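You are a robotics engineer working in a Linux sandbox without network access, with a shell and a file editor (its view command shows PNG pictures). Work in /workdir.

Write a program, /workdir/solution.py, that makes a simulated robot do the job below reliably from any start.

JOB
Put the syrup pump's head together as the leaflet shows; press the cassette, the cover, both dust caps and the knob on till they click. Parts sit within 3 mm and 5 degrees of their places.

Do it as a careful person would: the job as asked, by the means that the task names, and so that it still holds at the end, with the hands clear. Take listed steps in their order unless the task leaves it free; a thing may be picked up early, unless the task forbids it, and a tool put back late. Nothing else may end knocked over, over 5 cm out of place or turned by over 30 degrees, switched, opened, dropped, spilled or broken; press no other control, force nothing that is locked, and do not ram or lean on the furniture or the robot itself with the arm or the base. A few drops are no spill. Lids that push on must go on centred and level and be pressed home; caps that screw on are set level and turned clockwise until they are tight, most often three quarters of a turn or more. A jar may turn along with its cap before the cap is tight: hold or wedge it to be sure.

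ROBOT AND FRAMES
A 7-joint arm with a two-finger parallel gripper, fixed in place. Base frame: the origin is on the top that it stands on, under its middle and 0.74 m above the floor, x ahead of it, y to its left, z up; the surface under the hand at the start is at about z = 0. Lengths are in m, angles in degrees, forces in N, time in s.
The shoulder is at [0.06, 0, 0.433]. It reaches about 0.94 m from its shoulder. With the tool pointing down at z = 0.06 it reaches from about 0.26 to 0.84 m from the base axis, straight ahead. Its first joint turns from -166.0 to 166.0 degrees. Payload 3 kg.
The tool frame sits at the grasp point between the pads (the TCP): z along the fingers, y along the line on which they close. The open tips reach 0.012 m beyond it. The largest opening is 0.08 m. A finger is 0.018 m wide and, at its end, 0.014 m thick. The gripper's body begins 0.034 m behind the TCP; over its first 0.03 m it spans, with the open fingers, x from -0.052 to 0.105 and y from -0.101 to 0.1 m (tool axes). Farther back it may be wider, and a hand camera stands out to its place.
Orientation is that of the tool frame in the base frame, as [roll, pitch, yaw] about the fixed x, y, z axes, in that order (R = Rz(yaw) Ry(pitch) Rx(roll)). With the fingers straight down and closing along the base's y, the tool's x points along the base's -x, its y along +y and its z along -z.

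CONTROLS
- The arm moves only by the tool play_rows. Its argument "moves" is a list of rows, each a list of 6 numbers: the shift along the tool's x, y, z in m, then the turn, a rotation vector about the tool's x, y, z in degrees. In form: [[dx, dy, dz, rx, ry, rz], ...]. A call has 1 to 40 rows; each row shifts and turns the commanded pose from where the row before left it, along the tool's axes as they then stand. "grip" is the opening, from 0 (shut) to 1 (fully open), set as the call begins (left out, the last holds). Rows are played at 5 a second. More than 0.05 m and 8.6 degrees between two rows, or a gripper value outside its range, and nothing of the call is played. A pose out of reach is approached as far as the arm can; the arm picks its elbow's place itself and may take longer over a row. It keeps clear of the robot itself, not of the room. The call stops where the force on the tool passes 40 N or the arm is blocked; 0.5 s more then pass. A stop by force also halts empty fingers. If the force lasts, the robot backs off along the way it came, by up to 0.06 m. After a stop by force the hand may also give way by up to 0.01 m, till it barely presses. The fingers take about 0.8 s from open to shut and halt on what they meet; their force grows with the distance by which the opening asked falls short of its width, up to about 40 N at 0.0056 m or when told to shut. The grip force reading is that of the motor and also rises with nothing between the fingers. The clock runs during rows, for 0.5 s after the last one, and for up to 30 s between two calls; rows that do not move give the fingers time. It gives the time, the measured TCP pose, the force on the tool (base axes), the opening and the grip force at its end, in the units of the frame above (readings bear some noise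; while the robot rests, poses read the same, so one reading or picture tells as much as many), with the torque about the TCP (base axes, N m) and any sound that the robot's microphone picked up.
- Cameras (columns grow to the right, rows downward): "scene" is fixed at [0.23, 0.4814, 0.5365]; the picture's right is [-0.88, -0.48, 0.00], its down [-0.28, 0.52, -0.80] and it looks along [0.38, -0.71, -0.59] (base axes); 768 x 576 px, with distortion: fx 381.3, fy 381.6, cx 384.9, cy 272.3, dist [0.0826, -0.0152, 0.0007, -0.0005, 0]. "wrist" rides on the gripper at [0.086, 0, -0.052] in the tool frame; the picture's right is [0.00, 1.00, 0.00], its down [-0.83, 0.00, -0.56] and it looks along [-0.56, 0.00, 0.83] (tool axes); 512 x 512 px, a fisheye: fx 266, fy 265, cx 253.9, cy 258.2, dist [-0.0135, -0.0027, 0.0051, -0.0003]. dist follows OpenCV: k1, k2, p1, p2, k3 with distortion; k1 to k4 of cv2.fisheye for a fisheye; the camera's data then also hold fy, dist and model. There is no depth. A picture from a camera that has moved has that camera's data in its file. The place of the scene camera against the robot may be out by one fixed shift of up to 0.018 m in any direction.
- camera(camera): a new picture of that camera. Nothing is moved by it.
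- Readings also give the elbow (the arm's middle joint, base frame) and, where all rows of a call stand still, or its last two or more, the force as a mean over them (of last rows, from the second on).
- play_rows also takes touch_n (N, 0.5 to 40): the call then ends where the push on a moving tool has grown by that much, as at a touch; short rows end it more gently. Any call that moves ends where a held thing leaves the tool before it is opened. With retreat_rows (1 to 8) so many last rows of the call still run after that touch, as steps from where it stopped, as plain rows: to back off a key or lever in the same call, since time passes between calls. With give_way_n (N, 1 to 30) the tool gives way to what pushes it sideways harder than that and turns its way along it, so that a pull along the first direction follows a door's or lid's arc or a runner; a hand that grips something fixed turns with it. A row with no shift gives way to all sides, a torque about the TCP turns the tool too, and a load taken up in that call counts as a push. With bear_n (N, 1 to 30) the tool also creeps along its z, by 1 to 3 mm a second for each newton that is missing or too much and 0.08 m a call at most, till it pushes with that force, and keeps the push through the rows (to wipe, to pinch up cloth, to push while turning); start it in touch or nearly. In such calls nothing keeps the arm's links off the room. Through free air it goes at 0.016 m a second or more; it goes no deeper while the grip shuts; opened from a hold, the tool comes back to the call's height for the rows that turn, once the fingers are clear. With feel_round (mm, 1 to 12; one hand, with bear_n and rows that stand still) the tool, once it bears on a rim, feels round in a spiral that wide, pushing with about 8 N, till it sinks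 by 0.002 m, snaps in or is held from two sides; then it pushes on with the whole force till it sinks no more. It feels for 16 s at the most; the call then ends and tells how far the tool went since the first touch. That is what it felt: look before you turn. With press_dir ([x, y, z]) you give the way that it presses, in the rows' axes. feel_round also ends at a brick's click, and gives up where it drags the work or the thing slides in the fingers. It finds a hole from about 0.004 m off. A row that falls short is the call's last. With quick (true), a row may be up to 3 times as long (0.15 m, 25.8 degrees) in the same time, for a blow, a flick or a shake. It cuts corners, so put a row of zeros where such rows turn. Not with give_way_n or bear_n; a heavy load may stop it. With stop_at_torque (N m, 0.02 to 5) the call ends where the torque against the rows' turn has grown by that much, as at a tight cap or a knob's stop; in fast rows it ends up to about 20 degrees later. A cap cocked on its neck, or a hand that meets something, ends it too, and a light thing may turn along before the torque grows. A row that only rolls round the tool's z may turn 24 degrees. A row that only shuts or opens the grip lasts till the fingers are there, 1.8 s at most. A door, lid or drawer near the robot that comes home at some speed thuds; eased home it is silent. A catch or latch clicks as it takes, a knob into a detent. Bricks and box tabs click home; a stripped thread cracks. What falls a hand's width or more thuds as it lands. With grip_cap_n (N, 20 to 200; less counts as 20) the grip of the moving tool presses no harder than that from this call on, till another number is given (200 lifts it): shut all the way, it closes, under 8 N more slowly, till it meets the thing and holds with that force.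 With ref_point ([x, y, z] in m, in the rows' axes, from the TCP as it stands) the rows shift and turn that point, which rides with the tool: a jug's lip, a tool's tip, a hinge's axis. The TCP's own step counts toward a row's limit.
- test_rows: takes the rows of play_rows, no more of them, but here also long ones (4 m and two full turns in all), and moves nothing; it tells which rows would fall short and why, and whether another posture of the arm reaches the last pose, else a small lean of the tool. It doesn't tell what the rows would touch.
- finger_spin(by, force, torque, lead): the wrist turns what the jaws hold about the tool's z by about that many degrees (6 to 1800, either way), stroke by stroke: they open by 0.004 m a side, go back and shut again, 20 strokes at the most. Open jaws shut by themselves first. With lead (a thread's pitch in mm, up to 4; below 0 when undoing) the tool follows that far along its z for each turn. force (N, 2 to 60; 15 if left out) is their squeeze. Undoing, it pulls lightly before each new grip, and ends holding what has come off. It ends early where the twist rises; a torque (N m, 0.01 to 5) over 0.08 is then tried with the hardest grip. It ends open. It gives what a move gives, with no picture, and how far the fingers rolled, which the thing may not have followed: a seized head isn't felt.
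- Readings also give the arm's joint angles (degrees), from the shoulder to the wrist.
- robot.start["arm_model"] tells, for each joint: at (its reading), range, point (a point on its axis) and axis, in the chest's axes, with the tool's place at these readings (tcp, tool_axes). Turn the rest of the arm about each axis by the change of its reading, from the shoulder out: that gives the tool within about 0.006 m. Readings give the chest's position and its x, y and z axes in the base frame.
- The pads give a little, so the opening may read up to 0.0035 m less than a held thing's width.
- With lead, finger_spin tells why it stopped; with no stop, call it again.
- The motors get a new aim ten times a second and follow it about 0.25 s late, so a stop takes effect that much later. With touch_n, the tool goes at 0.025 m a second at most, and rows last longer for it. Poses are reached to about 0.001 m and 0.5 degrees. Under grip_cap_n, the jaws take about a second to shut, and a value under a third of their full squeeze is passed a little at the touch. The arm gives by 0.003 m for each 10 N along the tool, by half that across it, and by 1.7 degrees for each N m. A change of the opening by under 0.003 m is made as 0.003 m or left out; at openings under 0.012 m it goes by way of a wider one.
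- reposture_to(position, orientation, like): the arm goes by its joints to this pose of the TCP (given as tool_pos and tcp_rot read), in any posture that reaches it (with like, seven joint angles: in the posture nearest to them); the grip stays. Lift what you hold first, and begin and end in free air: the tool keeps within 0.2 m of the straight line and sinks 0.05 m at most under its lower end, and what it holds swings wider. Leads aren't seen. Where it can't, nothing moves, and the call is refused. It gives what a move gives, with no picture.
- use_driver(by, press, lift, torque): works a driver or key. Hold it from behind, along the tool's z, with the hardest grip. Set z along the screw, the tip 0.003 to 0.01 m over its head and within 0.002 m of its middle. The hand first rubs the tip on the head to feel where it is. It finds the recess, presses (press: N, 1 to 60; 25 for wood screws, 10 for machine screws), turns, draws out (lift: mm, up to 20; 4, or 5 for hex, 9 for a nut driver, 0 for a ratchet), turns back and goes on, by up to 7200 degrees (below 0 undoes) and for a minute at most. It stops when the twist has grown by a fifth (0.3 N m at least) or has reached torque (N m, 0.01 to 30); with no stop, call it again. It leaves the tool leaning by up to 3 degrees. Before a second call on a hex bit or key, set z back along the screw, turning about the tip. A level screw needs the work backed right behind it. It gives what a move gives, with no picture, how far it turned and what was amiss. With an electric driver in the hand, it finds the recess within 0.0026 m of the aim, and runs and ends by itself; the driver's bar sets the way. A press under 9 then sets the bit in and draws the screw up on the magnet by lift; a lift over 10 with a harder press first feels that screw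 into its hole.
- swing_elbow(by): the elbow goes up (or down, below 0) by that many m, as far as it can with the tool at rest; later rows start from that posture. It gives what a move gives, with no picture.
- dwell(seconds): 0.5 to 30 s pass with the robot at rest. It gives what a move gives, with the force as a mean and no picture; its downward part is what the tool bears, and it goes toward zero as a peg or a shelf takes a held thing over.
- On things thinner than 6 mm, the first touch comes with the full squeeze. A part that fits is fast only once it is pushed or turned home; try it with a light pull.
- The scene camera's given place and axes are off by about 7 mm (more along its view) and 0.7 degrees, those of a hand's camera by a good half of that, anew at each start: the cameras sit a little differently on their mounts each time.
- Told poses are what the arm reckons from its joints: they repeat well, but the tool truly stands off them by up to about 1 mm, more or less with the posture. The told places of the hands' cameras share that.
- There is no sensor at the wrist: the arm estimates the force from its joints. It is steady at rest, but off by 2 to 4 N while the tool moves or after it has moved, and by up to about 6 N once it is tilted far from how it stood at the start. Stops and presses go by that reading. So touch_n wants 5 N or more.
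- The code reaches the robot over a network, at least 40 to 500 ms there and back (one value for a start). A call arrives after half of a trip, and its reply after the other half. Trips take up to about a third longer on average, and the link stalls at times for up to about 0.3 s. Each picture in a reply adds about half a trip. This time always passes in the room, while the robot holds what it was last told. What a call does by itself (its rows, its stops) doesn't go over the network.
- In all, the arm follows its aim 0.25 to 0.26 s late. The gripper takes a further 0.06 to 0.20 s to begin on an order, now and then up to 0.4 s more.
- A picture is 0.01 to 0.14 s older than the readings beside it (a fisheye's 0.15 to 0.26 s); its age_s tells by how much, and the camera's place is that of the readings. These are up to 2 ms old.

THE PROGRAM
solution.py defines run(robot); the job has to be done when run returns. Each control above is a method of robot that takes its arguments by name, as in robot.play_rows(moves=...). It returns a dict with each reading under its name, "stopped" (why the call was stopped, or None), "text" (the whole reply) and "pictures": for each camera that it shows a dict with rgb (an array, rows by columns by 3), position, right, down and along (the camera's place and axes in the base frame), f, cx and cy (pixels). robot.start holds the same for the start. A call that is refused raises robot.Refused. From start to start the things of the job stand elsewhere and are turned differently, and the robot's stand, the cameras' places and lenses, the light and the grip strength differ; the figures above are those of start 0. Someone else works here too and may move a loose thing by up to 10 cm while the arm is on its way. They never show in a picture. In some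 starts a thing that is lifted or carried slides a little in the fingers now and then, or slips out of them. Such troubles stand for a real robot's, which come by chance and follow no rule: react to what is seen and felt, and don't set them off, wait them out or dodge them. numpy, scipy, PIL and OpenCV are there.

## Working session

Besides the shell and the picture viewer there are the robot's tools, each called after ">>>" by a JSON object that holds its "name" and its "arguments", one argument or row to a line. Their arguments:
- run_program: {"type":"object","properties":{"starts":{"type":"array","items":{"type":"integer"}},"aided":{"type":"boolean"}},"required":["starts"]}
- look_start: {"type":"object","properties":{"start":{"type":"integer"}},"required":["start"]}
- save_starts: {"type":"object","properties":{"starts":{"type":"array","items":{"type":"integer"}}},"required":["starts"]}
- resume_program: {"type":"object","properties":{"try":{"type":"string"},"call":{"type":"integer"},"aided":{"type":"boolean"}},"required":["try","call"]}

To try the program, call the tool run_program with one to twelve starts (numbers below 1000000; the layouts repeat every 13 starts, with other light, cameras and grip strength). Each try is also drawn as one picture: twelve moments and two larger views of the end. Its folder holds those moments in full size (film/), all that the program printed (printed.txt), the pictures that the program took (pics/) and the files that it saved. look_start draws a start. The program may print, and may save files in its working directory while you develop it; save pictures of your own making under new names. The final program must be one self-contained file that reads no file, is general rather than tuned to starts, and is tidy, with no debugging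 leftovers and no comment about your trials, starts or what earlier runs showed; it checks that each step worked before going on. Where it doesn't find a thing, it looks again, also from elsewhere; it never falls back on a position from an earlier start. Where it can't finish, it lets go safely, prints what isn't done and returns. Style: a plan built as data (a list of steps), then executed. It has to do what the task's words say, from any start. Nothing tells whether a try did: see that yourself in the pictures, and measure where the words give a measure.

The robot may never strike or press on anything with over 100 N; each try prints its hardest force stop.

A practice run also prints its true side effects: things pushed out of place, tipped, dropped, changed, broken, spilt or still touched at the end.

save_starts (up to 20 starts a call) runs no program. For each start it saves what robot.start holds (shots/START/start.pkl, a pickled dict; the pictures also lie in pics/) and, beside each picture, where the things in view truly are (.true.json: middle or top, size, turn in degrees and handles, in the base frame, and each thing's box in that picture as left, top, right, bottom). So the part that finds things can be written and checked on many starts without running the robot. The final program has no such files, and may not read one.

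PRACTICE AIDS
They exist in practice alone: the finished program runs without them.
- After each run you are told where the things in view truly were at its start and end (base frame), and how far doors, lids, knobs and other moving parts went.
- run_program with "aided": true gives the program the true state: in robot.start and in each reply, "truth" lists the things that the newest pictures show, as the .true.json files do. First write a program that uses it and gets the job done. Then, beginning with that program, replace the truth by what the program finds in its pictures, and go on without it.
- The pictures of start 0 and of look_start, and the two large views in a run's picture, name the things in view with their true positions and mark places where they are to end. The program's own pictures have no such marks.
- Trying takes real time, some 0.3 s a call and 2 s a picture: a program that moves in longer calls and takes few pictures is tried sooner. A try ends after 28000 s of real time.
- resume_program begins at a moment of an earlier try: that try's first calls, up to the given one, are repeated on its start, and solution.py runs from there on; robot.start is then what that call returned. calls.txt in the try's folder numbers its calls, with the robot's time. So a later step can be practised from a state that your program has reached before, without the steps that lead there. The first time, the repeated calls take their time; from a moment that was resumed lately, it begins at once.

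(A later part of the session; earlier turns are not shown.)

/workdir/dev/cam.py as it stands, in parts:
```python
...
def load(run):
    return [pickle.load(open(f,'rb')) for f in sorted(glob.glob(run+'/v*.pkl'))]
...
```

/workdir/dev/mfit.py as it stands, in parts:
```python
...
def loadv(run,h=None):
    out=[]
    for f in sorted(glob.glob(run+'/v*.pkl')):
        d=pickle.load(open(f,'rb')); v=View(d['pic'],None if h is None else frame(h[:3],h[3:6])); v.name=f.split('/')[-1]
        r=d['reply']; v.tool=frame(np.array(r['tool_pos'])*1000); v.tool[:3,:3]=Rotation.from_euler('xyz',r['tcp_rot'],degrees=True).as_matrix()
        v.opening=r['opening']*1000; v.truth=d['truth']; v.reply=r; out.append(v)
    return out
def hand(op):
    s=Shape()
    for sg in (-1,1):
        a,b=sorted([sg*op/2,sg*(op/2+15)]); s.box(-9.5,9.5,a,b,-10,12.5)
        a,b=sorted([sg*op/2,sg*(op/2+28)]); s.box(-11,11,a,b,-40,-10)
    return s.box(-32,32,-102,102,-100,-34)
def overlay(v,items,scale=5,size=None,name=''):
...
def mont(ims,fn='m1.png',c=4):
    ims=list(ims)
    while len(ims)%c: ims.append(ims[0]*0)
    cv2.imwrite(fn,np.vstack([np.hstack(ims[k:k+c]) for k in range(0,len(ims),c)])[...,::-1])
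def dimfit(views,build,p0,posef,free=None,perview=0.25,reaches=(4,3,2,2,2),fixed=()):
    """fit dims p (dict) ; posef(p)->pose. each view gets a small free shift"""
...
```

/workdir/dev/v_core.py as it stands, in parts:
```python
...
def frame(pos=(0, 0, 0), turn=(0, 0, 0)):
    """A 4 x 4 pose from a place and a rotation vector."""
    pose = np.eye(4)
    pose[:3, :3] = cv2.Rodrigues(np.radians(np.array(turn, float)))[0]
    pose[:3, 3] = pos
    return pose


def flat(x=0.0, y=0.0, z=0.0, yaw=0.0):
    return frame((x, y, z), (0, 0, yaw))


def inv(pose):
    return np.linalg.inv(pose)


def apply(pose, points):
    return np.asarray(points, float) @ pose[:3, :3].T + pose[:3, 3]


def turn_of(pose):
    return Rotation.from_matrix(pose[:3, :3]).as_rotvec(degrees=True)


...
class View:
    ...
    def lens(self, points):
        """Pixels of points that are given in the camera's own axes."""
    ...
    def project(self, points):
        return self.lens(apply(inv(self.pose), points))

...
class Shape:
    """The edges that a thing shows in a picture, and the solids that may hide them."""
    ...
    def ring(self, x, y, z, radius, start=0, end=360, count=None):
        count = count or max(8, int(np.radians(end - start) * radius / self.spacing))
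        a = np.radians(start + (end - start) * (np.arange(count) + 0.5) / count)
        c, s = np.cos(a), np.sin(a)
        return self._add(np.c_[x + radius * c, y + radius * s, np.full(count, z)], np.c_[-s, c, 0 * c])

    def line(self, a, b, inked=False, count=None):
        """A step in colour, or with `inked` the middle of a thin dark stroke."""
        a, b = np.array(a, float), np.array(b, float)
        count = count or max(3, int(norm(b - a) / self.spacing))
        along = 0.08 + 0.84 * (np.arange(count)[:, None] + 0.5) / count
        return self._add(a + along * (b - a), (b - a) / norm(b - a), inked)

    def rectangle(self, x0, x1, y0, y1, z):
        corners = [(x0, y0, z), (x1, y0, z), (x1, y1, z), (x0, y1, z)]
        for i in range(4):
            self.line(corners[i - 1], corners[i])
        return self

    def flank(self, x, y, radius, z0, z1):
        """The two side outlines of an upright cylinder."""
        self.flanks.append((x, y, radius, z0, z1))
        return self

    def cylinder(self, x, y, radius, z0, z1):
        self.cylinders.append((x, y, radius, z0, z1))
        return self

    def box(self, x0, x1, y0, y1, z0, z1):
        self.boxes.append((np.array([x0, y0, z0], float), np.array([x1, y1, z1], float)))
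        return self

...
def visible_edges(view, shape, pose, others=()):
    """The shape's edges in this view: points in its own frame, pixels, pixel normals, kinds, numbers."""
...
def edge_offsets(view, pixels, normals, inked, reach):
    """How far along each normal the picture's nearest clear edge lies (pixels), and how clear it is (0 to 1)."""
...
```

View /workdir/m1.png

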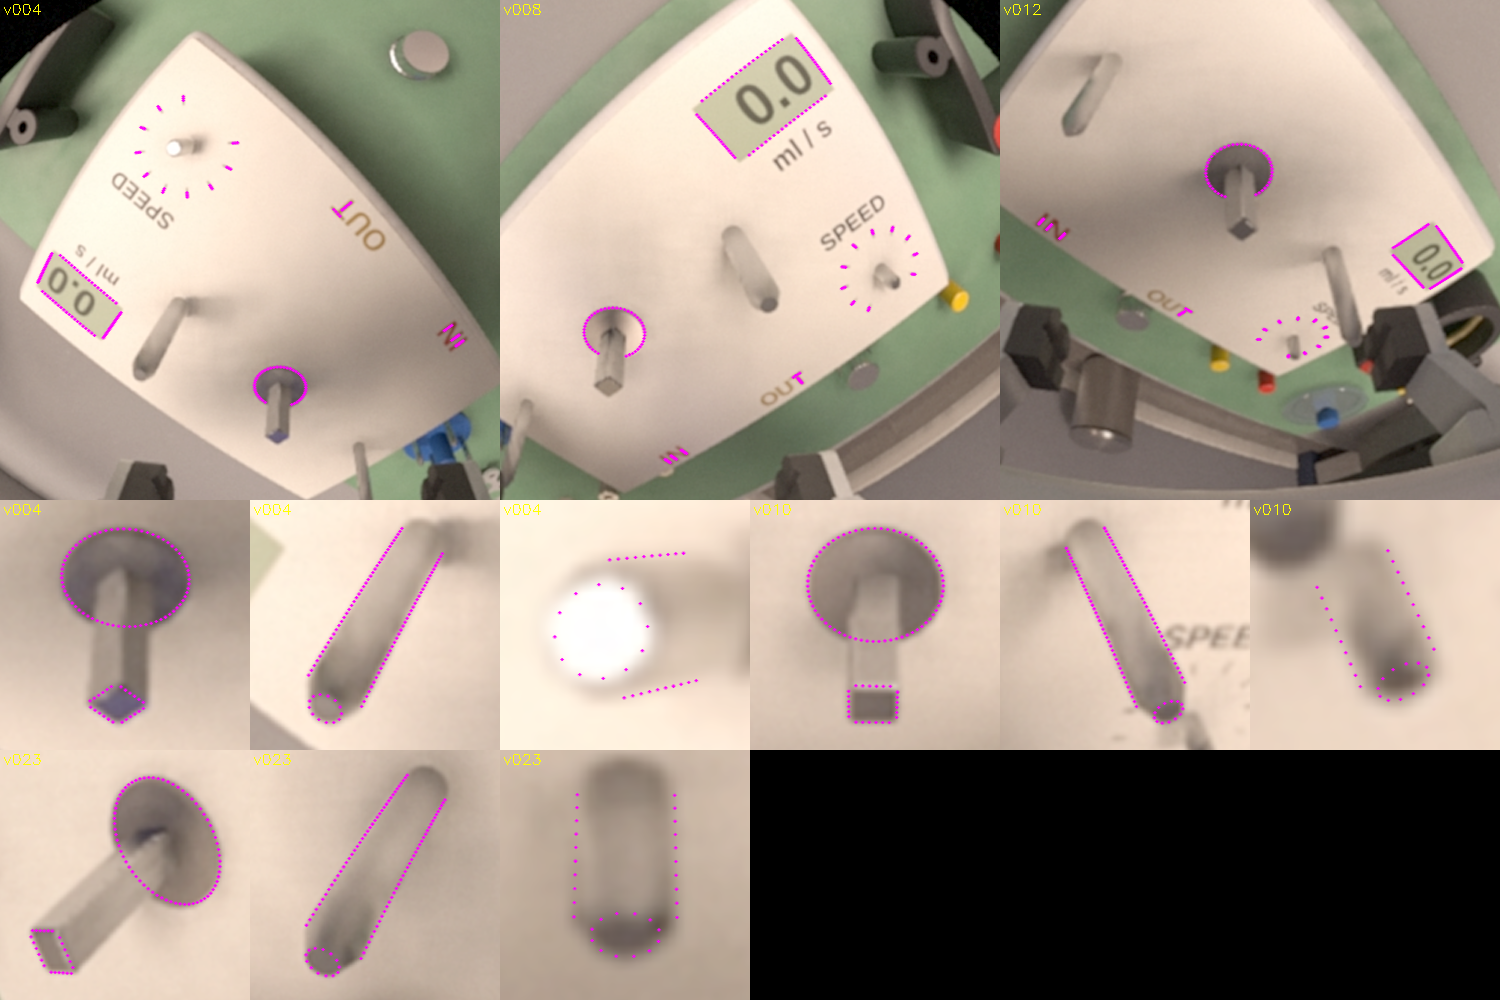

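View /workdir/m2.png

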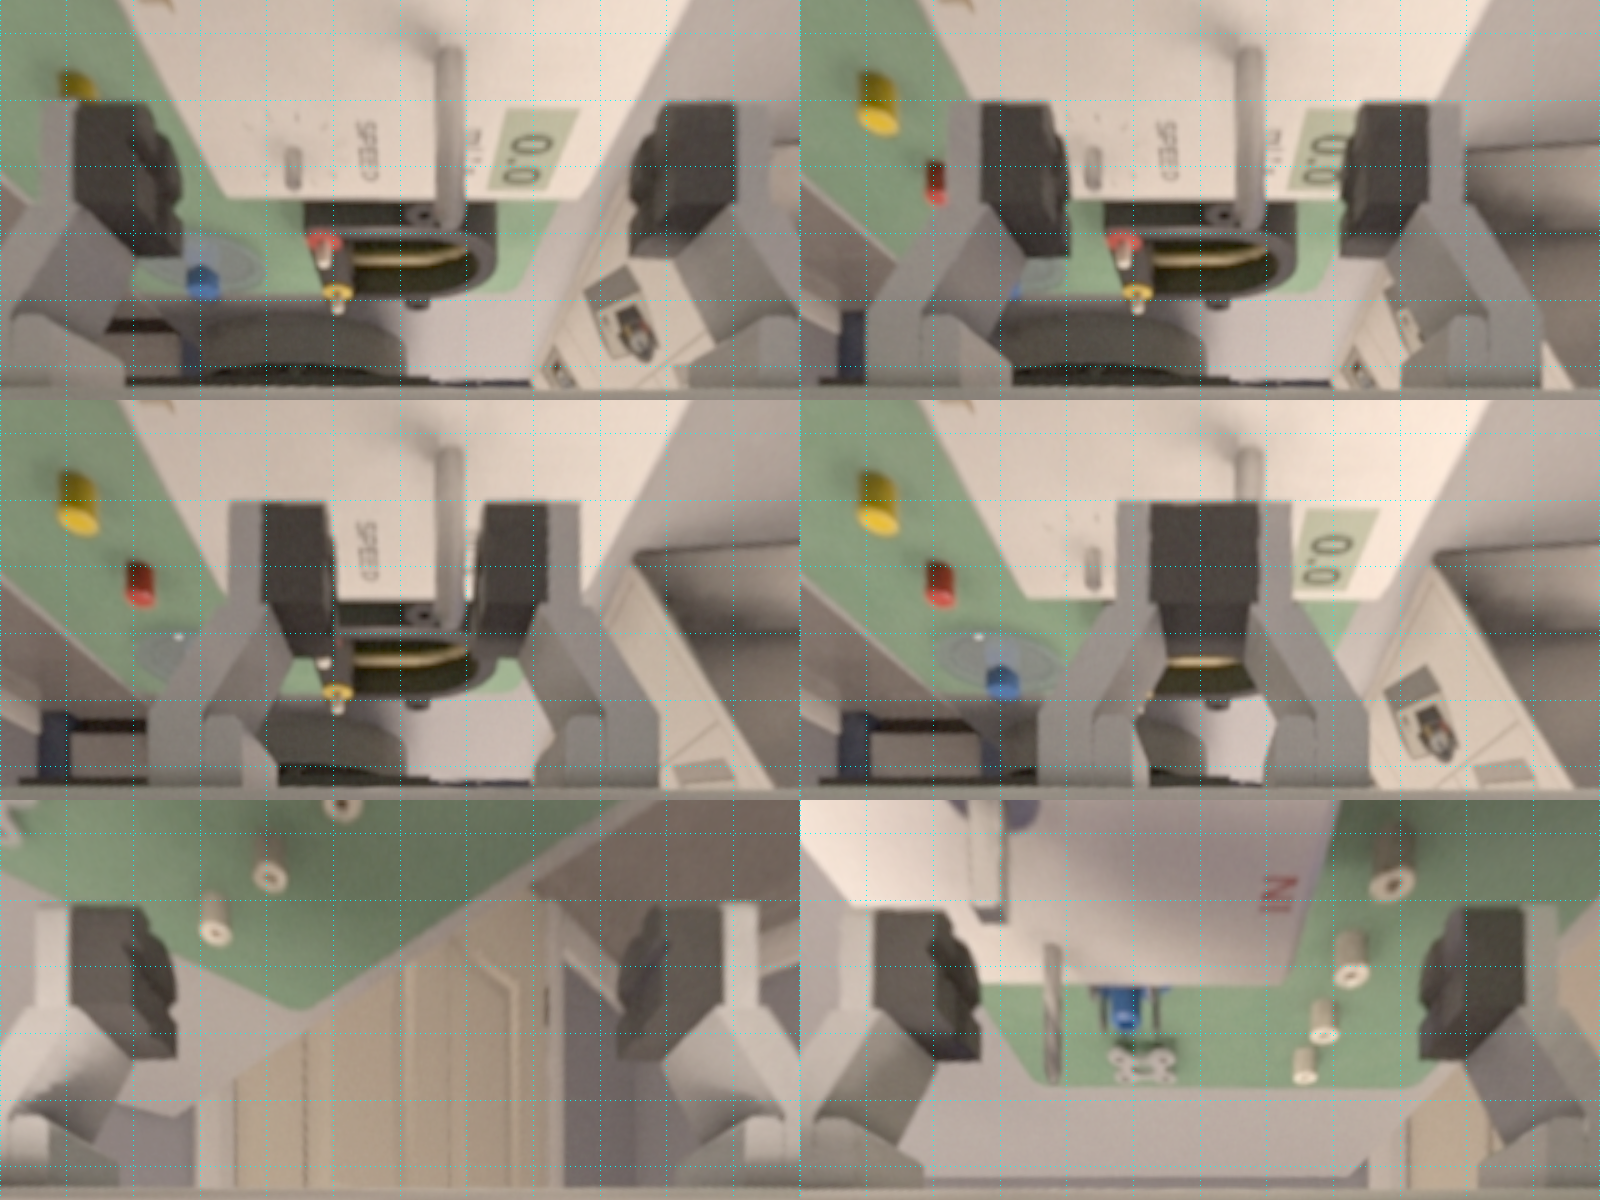

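```bash
cd /workdir; cat > dev/t1.py <<'E'
from mfit import *
h=np.load('dev/h5b.npy'); V=loadv('runs/004_start5',h)
for i in (0,1,2,3,7,10,12,14,15,18,21,23,26,31,39,44):
    v=V[i]; M=inv(v.tool)@v.told
    print(i,M[:3,3],turn_of(M))
ims=[]
for i in (0,7,14,21,26,31,39,44):
    im=np.hstack([V[i].rgb[330:400,105:170],V[i].rgb[330:400,335:400]]); im=cv2.resize(im,None,fx=6,fy=6,interpolation=cv2.INTER_CUBIC); im=(255*(im/255.)**0.6).astype(np.uint8)
    im[::60,::3]=(0,255,255); im[::3,::60]=(0,255,255); ims.append(im)
mont(ims,c=2)
E
python3 dev/t1.py
```

```text
0 [ 85.89  -0.31 -51.25] [-26.61 -26.89  87.04]
1 [ 86.11   0.5  -51.35] [-26.78 -26.96  87.01]
2 [ 86.11   0.8  -50.95] [-26.79 -26.98  87.01]
3 [ 85.58   0.59 -51.15] [-26.64 -26.96  87.06]
7 [ 85.86  -0.91 -51.05] [-26.73 -26.67  87.09]
10 [ 87.02  -0.75 -51.2 ] [-26.84 -26.67  87.1 ]
12 [ 87.38  -0.22 -51.15] [-26.87 -26.7   87.11]
14 [ 87.18   0.32 -51.1 ] [-26.97 -26.78  87.06]
15 [ 87.18   0.32 -51.1 ] [-26.96 -26.79  87.06]
18 [ 87.18   0.32 -51.2 ] [-26.96 -26.79  87.07]
21 [ 85.42  -0.35 -51.2 ] [-26.58 -26.74  87.04]
23 [ 86.67  -0.8  -50.95] [-26.89 -26.65  87.16]
26 [ 86.82  -0.83 -51.6 ] [-26.78 -26.69  87.1 ]
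31 [ 87.11   0.53 -50.95] [-26.97 -26.89  87.08]
39 [ 86.41  -0.8  -51.15] [-26.89 -26.63  87.12]
44 [ 86.21   0.85 -51.35] [-26.73 -27.    87.05]
```

View /workdir/m1.png

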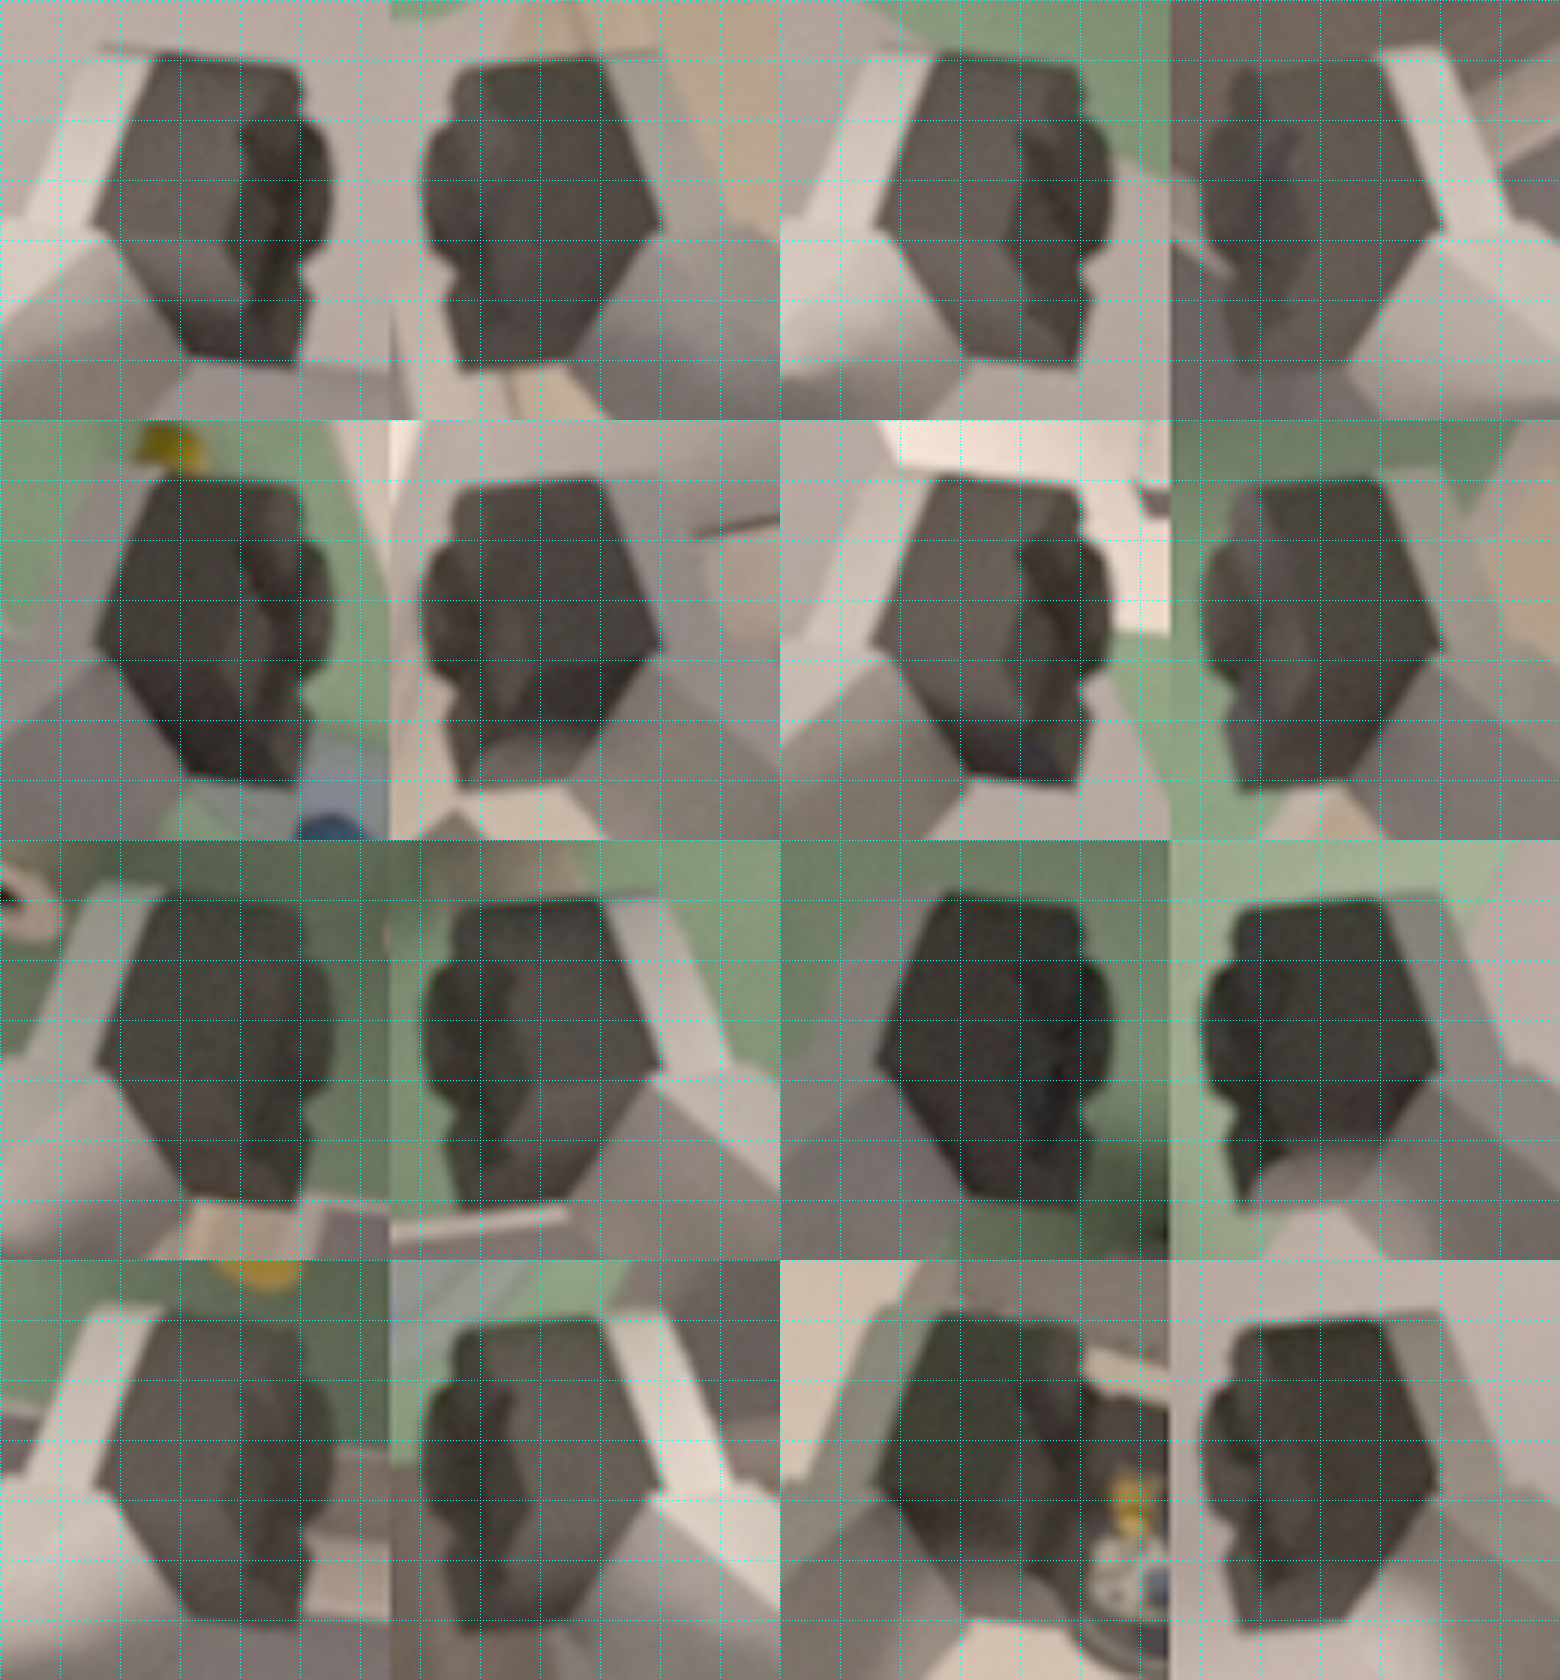

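```bash
cd /workdir; cat > dev/t1.py <<'E'
from mfit import *
for run in ('runs/004_start5','runs/003_start0'):
    V=loadv(run)
    M0=inv(V[0].tool)@V[0].told
    def res(x):
        A=frame(x[:3],x[3:6]); M=M0@frame(x[6:9],x[9:12]); out=[]
        for v in V:
            E=v.told@inv(A@v.tool@M); out.append(np.r_[v.told[:3,3]-(A@v.tool@M)[:3,3],turn_of(E)*2])
        return np.ravel(out)
    s=least_squares(res,np.zeros(12)); print(s.x, s.fun.reshape(-1,6).std(0)); M=M0@frame(s.x[6:9],s.x[9:12]); print(np.round(M,4).tolist())
    for v,r in list(zip(V,s.fun.reshape(-1,6)))[::3]:
        print(v.name[:4],r,v.tool[:3,3],v.reply['joint angles'])
E
python3 dev/t1.py
```

```text
[ 0.65 -0.54  3.09 -0.07  0.03 -0.    0.3  -2.09  2.18 -0.06  0.17  0.11] [0.14 0.18 0.18 0.07 0.08 0.05]
[[-0.0, -0.827, -0.5623, 86.3961], [1.0, -0.0001, 0.0002, -0.0151], [-0.0002, -0.5623, 0.827, -48.2764], [0.0, 0.0, 0.0, 1.0]]
v000 [-0.34 -0.19 -0.01 -0.25  0.05 -0.01] [ 498.7 -111.7  299.9] [-12.6, -4.1, -1.7, 145.2, -0.1, 39.0, -14.3]
v003 [ 0.22  0.1  -0.03 -0.16  0.22 -0.1 ] [ 547.3 -140.4  189.6] [-19.9, 18.5, 3.6, 135.8, -2.4, 25.8, 30.5]
v006 [-0.01 -0.33 -0.1  -0.02  0.05  0.02] [ 519.4 -111.8  139.7] [-25.6, 23.2, 9.6, 140.9, -12.8, 16.2, -4.8]
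v009 [-0.11 -0.12 -0.16  0.05  0.16 -0.  ] [518.3 -72.5 189.7] [-46.6, 16.9, 34.1, 143.4, -23.8, 24.2, -81.6]
v012 [ 0.09 -0.24 -0.09 -0.02  0.04 -0.01] [ 518.8 -112.3  140.4] [-52.3, 28.2, 32.3, 138.5, -41.2, 22.4, -119.2]
v015 [ 0.02 -0.02 -0.05 -0.05  0.13  0.06] [ 519.1 -111.9  140.9] [-59.8, 31.0, 39.0, 137.6, -49.5, 25.3, -158.2]
v018 [ 0.02 -0.02  0.05 -0.04  0.13  0.03] [ 519.1 -111.9  140.7] [-59.7, 31.0, 38.9, 137.6, -49.5, 25.3, -158.2]
v021 [ 0.21 -0.02 -0.02 -0.1   0.28  0.05] [488.5 -77.  140.1] [-19.9, 19.7, 7.5, 147.8, -11.2, 12.8, -2.1]
v024 [-0.14 -0.26  0.08 -0.08  0.19 -0.02] [ 674.5 -113.5  199.4] [-29.3, 33.4, 19.6, 110.2, -17.1, 39.0, -89.4]
v027 [ 0.26 -0.06  0.4   0.02  0.14  0.06] [ 673.5 -115.    69.5] [-33.0, 51.7, 21.8, 103.6, -34.0, 31.1, -124.2]
v030 [ 0.02  0.01  0.14  0.03  0.18 -0.07] [ 769.3 -117.1   49.8] [-30.8, 69.6, 28.9, 73.7, -38.7, 46.4, -171.2]
v033 [-0.11  0.48  0.18  0.05  0.19  0.01] [720.3 -68.4  51.4] [-25.3, 58.6, 20.8, 92.1, -31.8, 35.3, -122.3]
v036 [ 0.12  0.22 -0.01 -0.09  0.11 -0.09] [ 768.8 -117.3   50.6] [-8.1, 64.0, -1.7, 75.8, 2.4, 40.4, -10.8]
v039 [ 0.05  0.33 -0.21  0.04  0.24  0.02] [293.3 -51.4 110.4] [70.8, 32.9, -52.6, 166.4, 106.0, 26.9, -174.9]
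v042 [-0.18  0.41 -0.29 -0.15  0.1   0.08] [ 364.  -111.6  149.7] [73.7, 45.1, -71.5, 159.5, 87.0, 42.2, -76.7]
v045 [-0.18 -0.24  0.03 -0.02  0.24 -0.07] [ 294.1 -111.3  120.6] [70.1, 43.4, -63.3, 166.1, 101.5, 38.7, 0.1]
[ 0.35  1.38  3.18  0.05 -0.02  0.02 -0.08 -2.14  2.61 -0.12 -0.04 -0.02] [0.14 0.15 0.15 0.06 0.06 0.08]
[[-0.0007, -0.827, -0.5622, 87.3415], [1.0, -0.0008, 0.0001, -0.9075], [-0.0005, -0.5622, 0.827, -48.0088], [0.0, 0.0, 0.0, 1.0]]
v000 [-0.21 -0.15 -0.07  0.15 -0.03  0.02] [ 329.6 -170.6  199.7] [-102.9, -26.3, 101.5, 173.6, 38.3, 1.0, 51.4]
v003 [ 0.08 -0.05  0.09  0.04  0.1  -0.15] [ 269.9 -214.4  185.9] [-163.4, -12.9, 150.8, 173.5, 62.8, -20.8, 16.6]
v006 [ 0.   -0.12  0.06  0.   -0.   -0.09] [ 264.1 -214.2  185.4] [-162.9, -12.8, 150.1, 174.0, 63.4, -20.4, 16.0]
v009 [-0.07  0.52  0.1   0.04 -0.02  0.02] [308.4 -73.7 214.1] [-73.0, -81.3, 90.9, 173.8, 90.2, 81.2, -66.7]
v012 [-0.24 -0.06 -0.09 -0.05 -0.11 -0.02] [360.9  68.2  49.9] [-73.5, -74.4, 124.3, 153.4, 114.8, 61.3, -48.5]
v015 [ 0.08  0.06  0.11  0.08 -0.04  0.1 ] [500.2 -70.1 149.3] [-102.3, -82.4, 102.8, 138.9, 94.4, 75.8, -60.8]
v018 [-0.07  0.   -0.09 -0.07 -0.06  0.04] [659.7 -70.5  70.1] [-127.0, -84.0, 113.4, 103.7, 89.5, 66.0, -49.2]
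```

```bash
cd /workdir; cat > dev/t2.py <<'E'
from mfit import *
h=np.load('dev/h5b.npy'); V=loadv('runs/004_start5',h)
s=Shape(); s.rectangle(72.1,112.2,18.15,40.05,0).ring(0,0,0.2,11.1)
for a in np.radians(np.arange(-45,226,30)):
    d=np.array([np.cos(a),np.sin(a),0]); o=np.array([92,-48,0]); s.line(o+15.7*d,o+18.3*d,True,3)
for x in (-36.15,-32.2,-25.8,39.1): s.line((x,-73.5,0),(x,-68,0),True,6)
s.line((37,-66.9,0),(42,-66.9,0),True,4)
s.cylinder(-55,0,3,0,44).cylinder(55,0,4,0,44).box(-3.5,3.5,-3.5,3.5,0,30).cylinder(92,-48,3,0,13)
D=flat(520.95,-124.91,72.3,179.1)
ix=list(range(0,15))+[19,20,21,22,23,24,29,37,38,41,42,46]
W=[V[i] for i in ix]; obs=[]
for v in W:
    P=D
    for reach in (4,2,2):
        pts,px,n,ink,idx=visible_edges(v,s,P,[(hand(v.opening),v.tool)]); o,c=edge_offsets(v,px,n,ink,reach); t=px+o[:,None]*n
        r=least_squares(lambda x:np.r_[((v.project(apply(frame(x)@P,pts))-t)*n).sum(1)*c,x*0.3],np.zeros(3),loss='cauchy',f_scale=0.4); P=frame(r.x)@P
    obs.append((pts,t,n,c))
M0=inv(V[0].tool)@V[0].pose
for mode in ('cam','tool','mean','cam+lens','tool+lens'):
    f0,c0=W[0].focal.copy(),W[0].centre.copy()
    def cam(v,x):
        H=frame(x[:3],x[3:6]); a=v.told@frame(h[:3],h[3:6])@H; b=v.tool@M0@H
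        if mode=='mean': b=b.copy(); b[:3,3]=(a[:3,3]+b[:3,3])/2; b[:3,:3]=a[:3,:3]
        return a if mode[:3]=='cam' else b
    def res(x,split=False):
        P=D@flat(x[6],x[7],0,x[8]); out=[]
        for v,(pts,t,n,c) in zip(W,obs):
            if 'lens' in mode: v.focal=f0+x[9:11]; v.centre=c0+x[11:13]
            out.append(((v.lens(apply(inv(cam(v,x))@P,pts))-t)*n).sum(1)*c)
        return out if split else np.concatenate(out)
    r=least_squares(res,np.zeros(13 if 'lens' in mode else 9),loss='cauchy',f_scale=0.4)
    print(mode,r.x,round(r.cost,1),np.sqrt(np.mean(np.minimum(r.fun**2,1))))
    sh=[]
    for v,(pts,t,n,c) in zip(W,obs):
        P=D@flat(r.x[6],r.x[7],0,r.x[8]); C=inv(cam(v,r.x))
        q=least_squares(lambda y:((v.lens(apply(C@P@flat(y[0],y[1],0,y[2]),pts))-t)*n).sum(1)*c,np.zeros(3),loss='cauchy',f_scale=0.4); sh.append(q.x)
    sh=np.array(sh); print('   per view x y yaw sd',sh.std(0))
    if mode in('cam','tool'): print(sh.T)
    for v in W: v.focal=f0; v.centre=c0
E
python3 dev/t2.py
```

```text
cam [ 0.08  0.04 -0.01  0.02 -0.02 -0.04  0.05  0.03  0.04] 215.3 0.3522863387011421
   per view x y yaw sd [0.61 0.19 0.05]
[[ 0.27  0.21 -0.02 -0.01 -0.12 -0.15 -0.07 -0.05 -0.09  0.14 -0.06  0.07 -0.09  0.13  0.17 -0.27 -0.03  0.07  0.11  0.03  0.6   3.14  0.03  0.14  0.07  0.07  0.17]
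 [ 0.24  0.07  0.31 -0.08 -0.22 -0.11 -0.02 -0.08 -0.13  0.22  0.17 -0.1   0.08  0.1  -0.18  0.08 -0.1  -0.45 -0.08 -0.09  0.39  0.27  0.11  0.27  0.31  0.08  0.21]
 [ 0.07 -0.11 -0.08  0.02  0.07  0.01  0.03  0.02 -0.03 -0.02 -0.08  0.02 -0.08 -0.11  0.05  0.    0.05  0.06  0.04 -0.   -0.04  0.06 -0.03  0.   -0.02  0.01 -0.  ]]
tool [ 0.24 -0.36 -0.13 -0.03  0.18  0.03  0.48 -0.59  0.07] 236.8 0.37043168505261864
   per view x y yaw sd [0.25 0.27 0.05]
[[ 0.01 -0.14  0.03  0.05 -0.17 -0.03  0.04  0.08  0.11 -0.04 -0.06  0.12  0.21 -0.29  0.02 -0.1  -0.18  0.13  0.1   0.07  0.06  1.1  -0.08 -0.06  0.11 -0.27 -0.21]
 [-0.4  -0.12  0.25 -0.02 -0.08  0.03 -0.14  0.1  -0.18  0.24 -0.05 -0.01 -0.12 -0.05 -0.21 -0.15 -0.01 -0.28 -0.42 -0.02  0.32  0.68  0.22  0.19  0.39  0.68  0.31]
 [ 0.06 -0.05 -0.05  0.06  0.08  0.05  0.02  0.01 -0.05  0.03 -0.02  0.05 -0.02 -0.01  0.01  0.04  0.02 -0.05  0.11  0.02  0.08  0.01  0.04  0.   -0.05 -0.07 -0.07]]
mean [ 0.11 -0.27 -0.09  0.01  0.02 -0.05  0.44 -0.15  0.06] 219.1 0.3552532622880637
   per view x y yaw sd [0.61 0.22 0.05]
cam+lens [ 0.1   0.06 -0.6   0.24  0.07 -0.05  0.07  0.02  0.06  0.9   0.84  0.4  -0.91] 199.4 0.33930034691246386
   per view x y yaw sd [0.41 0.18 0.07]
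tool+lens [ 0.21 -0.43 -0.41  0.19  0.14  0.01  0.48 -0.59  0.08  0.37  0.5  -0.26 -1.01] 228.6 0.36298710729413236
   per view x y yaw sd [0.15 0.27 0.05]
```

```bash
cd /workdir
cat > dev/d3.py <<'E'
from mfit import *
h=np.load('dev/h5b.npy'); V=loadv('runs/004_start5',h); ims=[]
def roller(p): return Shape().ring(0,0,p['z'],p['r'],count=30).ring(0,0,p['z'],p['ri'],count=12).flank(0,0,p['r'],12,26).cylinder(0,0,p['r'],10,p['z'])
ix=(2,12,14,13,26,28,33,24,4)
p,ps=dimfit([V[i] for i in ix],roller,dict(x=606,y=-4,z=28,r=7.8,ri=2.8),lambda p:flat(p['x'],p['y']))
ims+=[overlay(V[i],[(roller(p),q)],size=300) for i,q in list(zip(ix,ps))[:5]]
def cap(p): return Shape().ring(0,0,p['z'],p['rt'],count=30).flank(0,0,p['r'],12,25).cylinder(0,0,p['r'],10,p['z']-1)
ix=(45,21,47,2,44,43,42,39)
p,ps=dimfit([V[i] for i in ix],cap,dict(x=381,y=25,z=27,r=7,rt=6.5),lambda p:flat(p['x'],p['y']))
ims+=[overlay(V[i],[(cap(p),q)],size=300) for i,q in list(zip(ix,ps))[:5]]
def knob(p): return Shape().ring(0,0,p['z'],p['rt'],count=30).ring(0,0,p['zb'],p['r'],count=30).cylinder(0,0,p['rt'],10,p['z'])
ix=(2,4,21,20,1,3,5,6,47)
p,ps=dimfit([V[i] for i in ix],knob,dict(x=461,y=23,z=28,r=12,rt=10.5,zb=12),lambda p:flat(p['x'],p['y']))
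ims+=[overlay(V[i],[(knob(p),q)],size=300) for i,q in list(zip(ix,ps))[:5]]
def cover(p): return Shape().ring(0,0,p['z'],p['rt'],count=30).flank(0,0,p['r'],20,33).ring(0,0,p['zb'],p['R'],count=100).cylinder(0,0,p['r'],17,p['z']-1)
ix=(47,42,45,39,38,40,44)
p,ps=dimfit([V[i] for i in ix],cover,dict(x=236,y=27,z=36,r=10,rt=9.5,zb=17,R=42),lambda p:flat(p['x'],p['y']))
ims+=[overlay(V[i],[(cover(p),q)],size=300) for i,q in list(zip(ix,ps))[:5]]
mont(ims,c=5)
E
time python3 dev/d3.py
```

```text
{'x': 605.52, 'y': -4.27, 'z': 27.61, 'r': 7.85, 'ri': 2.65} rms 0.4
  shifts [0.09 0.08 0.05]
{'x': 380.89, 'y': 23.77, 'z': 25.87, 'r': 6.79, 'rt': 7.12} rms 0.32
  shifts [0.09 0.09 0.06]
{'x': 461.03, 'y': 22.85, 'z': 27.78, 'r': 12.82, 'rt': 10.57, 'zb': 12.7} rms 0.4
  shifts [0.07 0.09 0.04]
{'x': 236.15, 'y': 25.89, 'z': 35.9, 'r': 10.7, 'rt': 10.11, 'zb': 18.05, 'R': 41.34} rms 0.43
  shifts [0.06 0.06 0.04]
real	0m8.310s
user	0m8.358s
sys	0m0.092s
```

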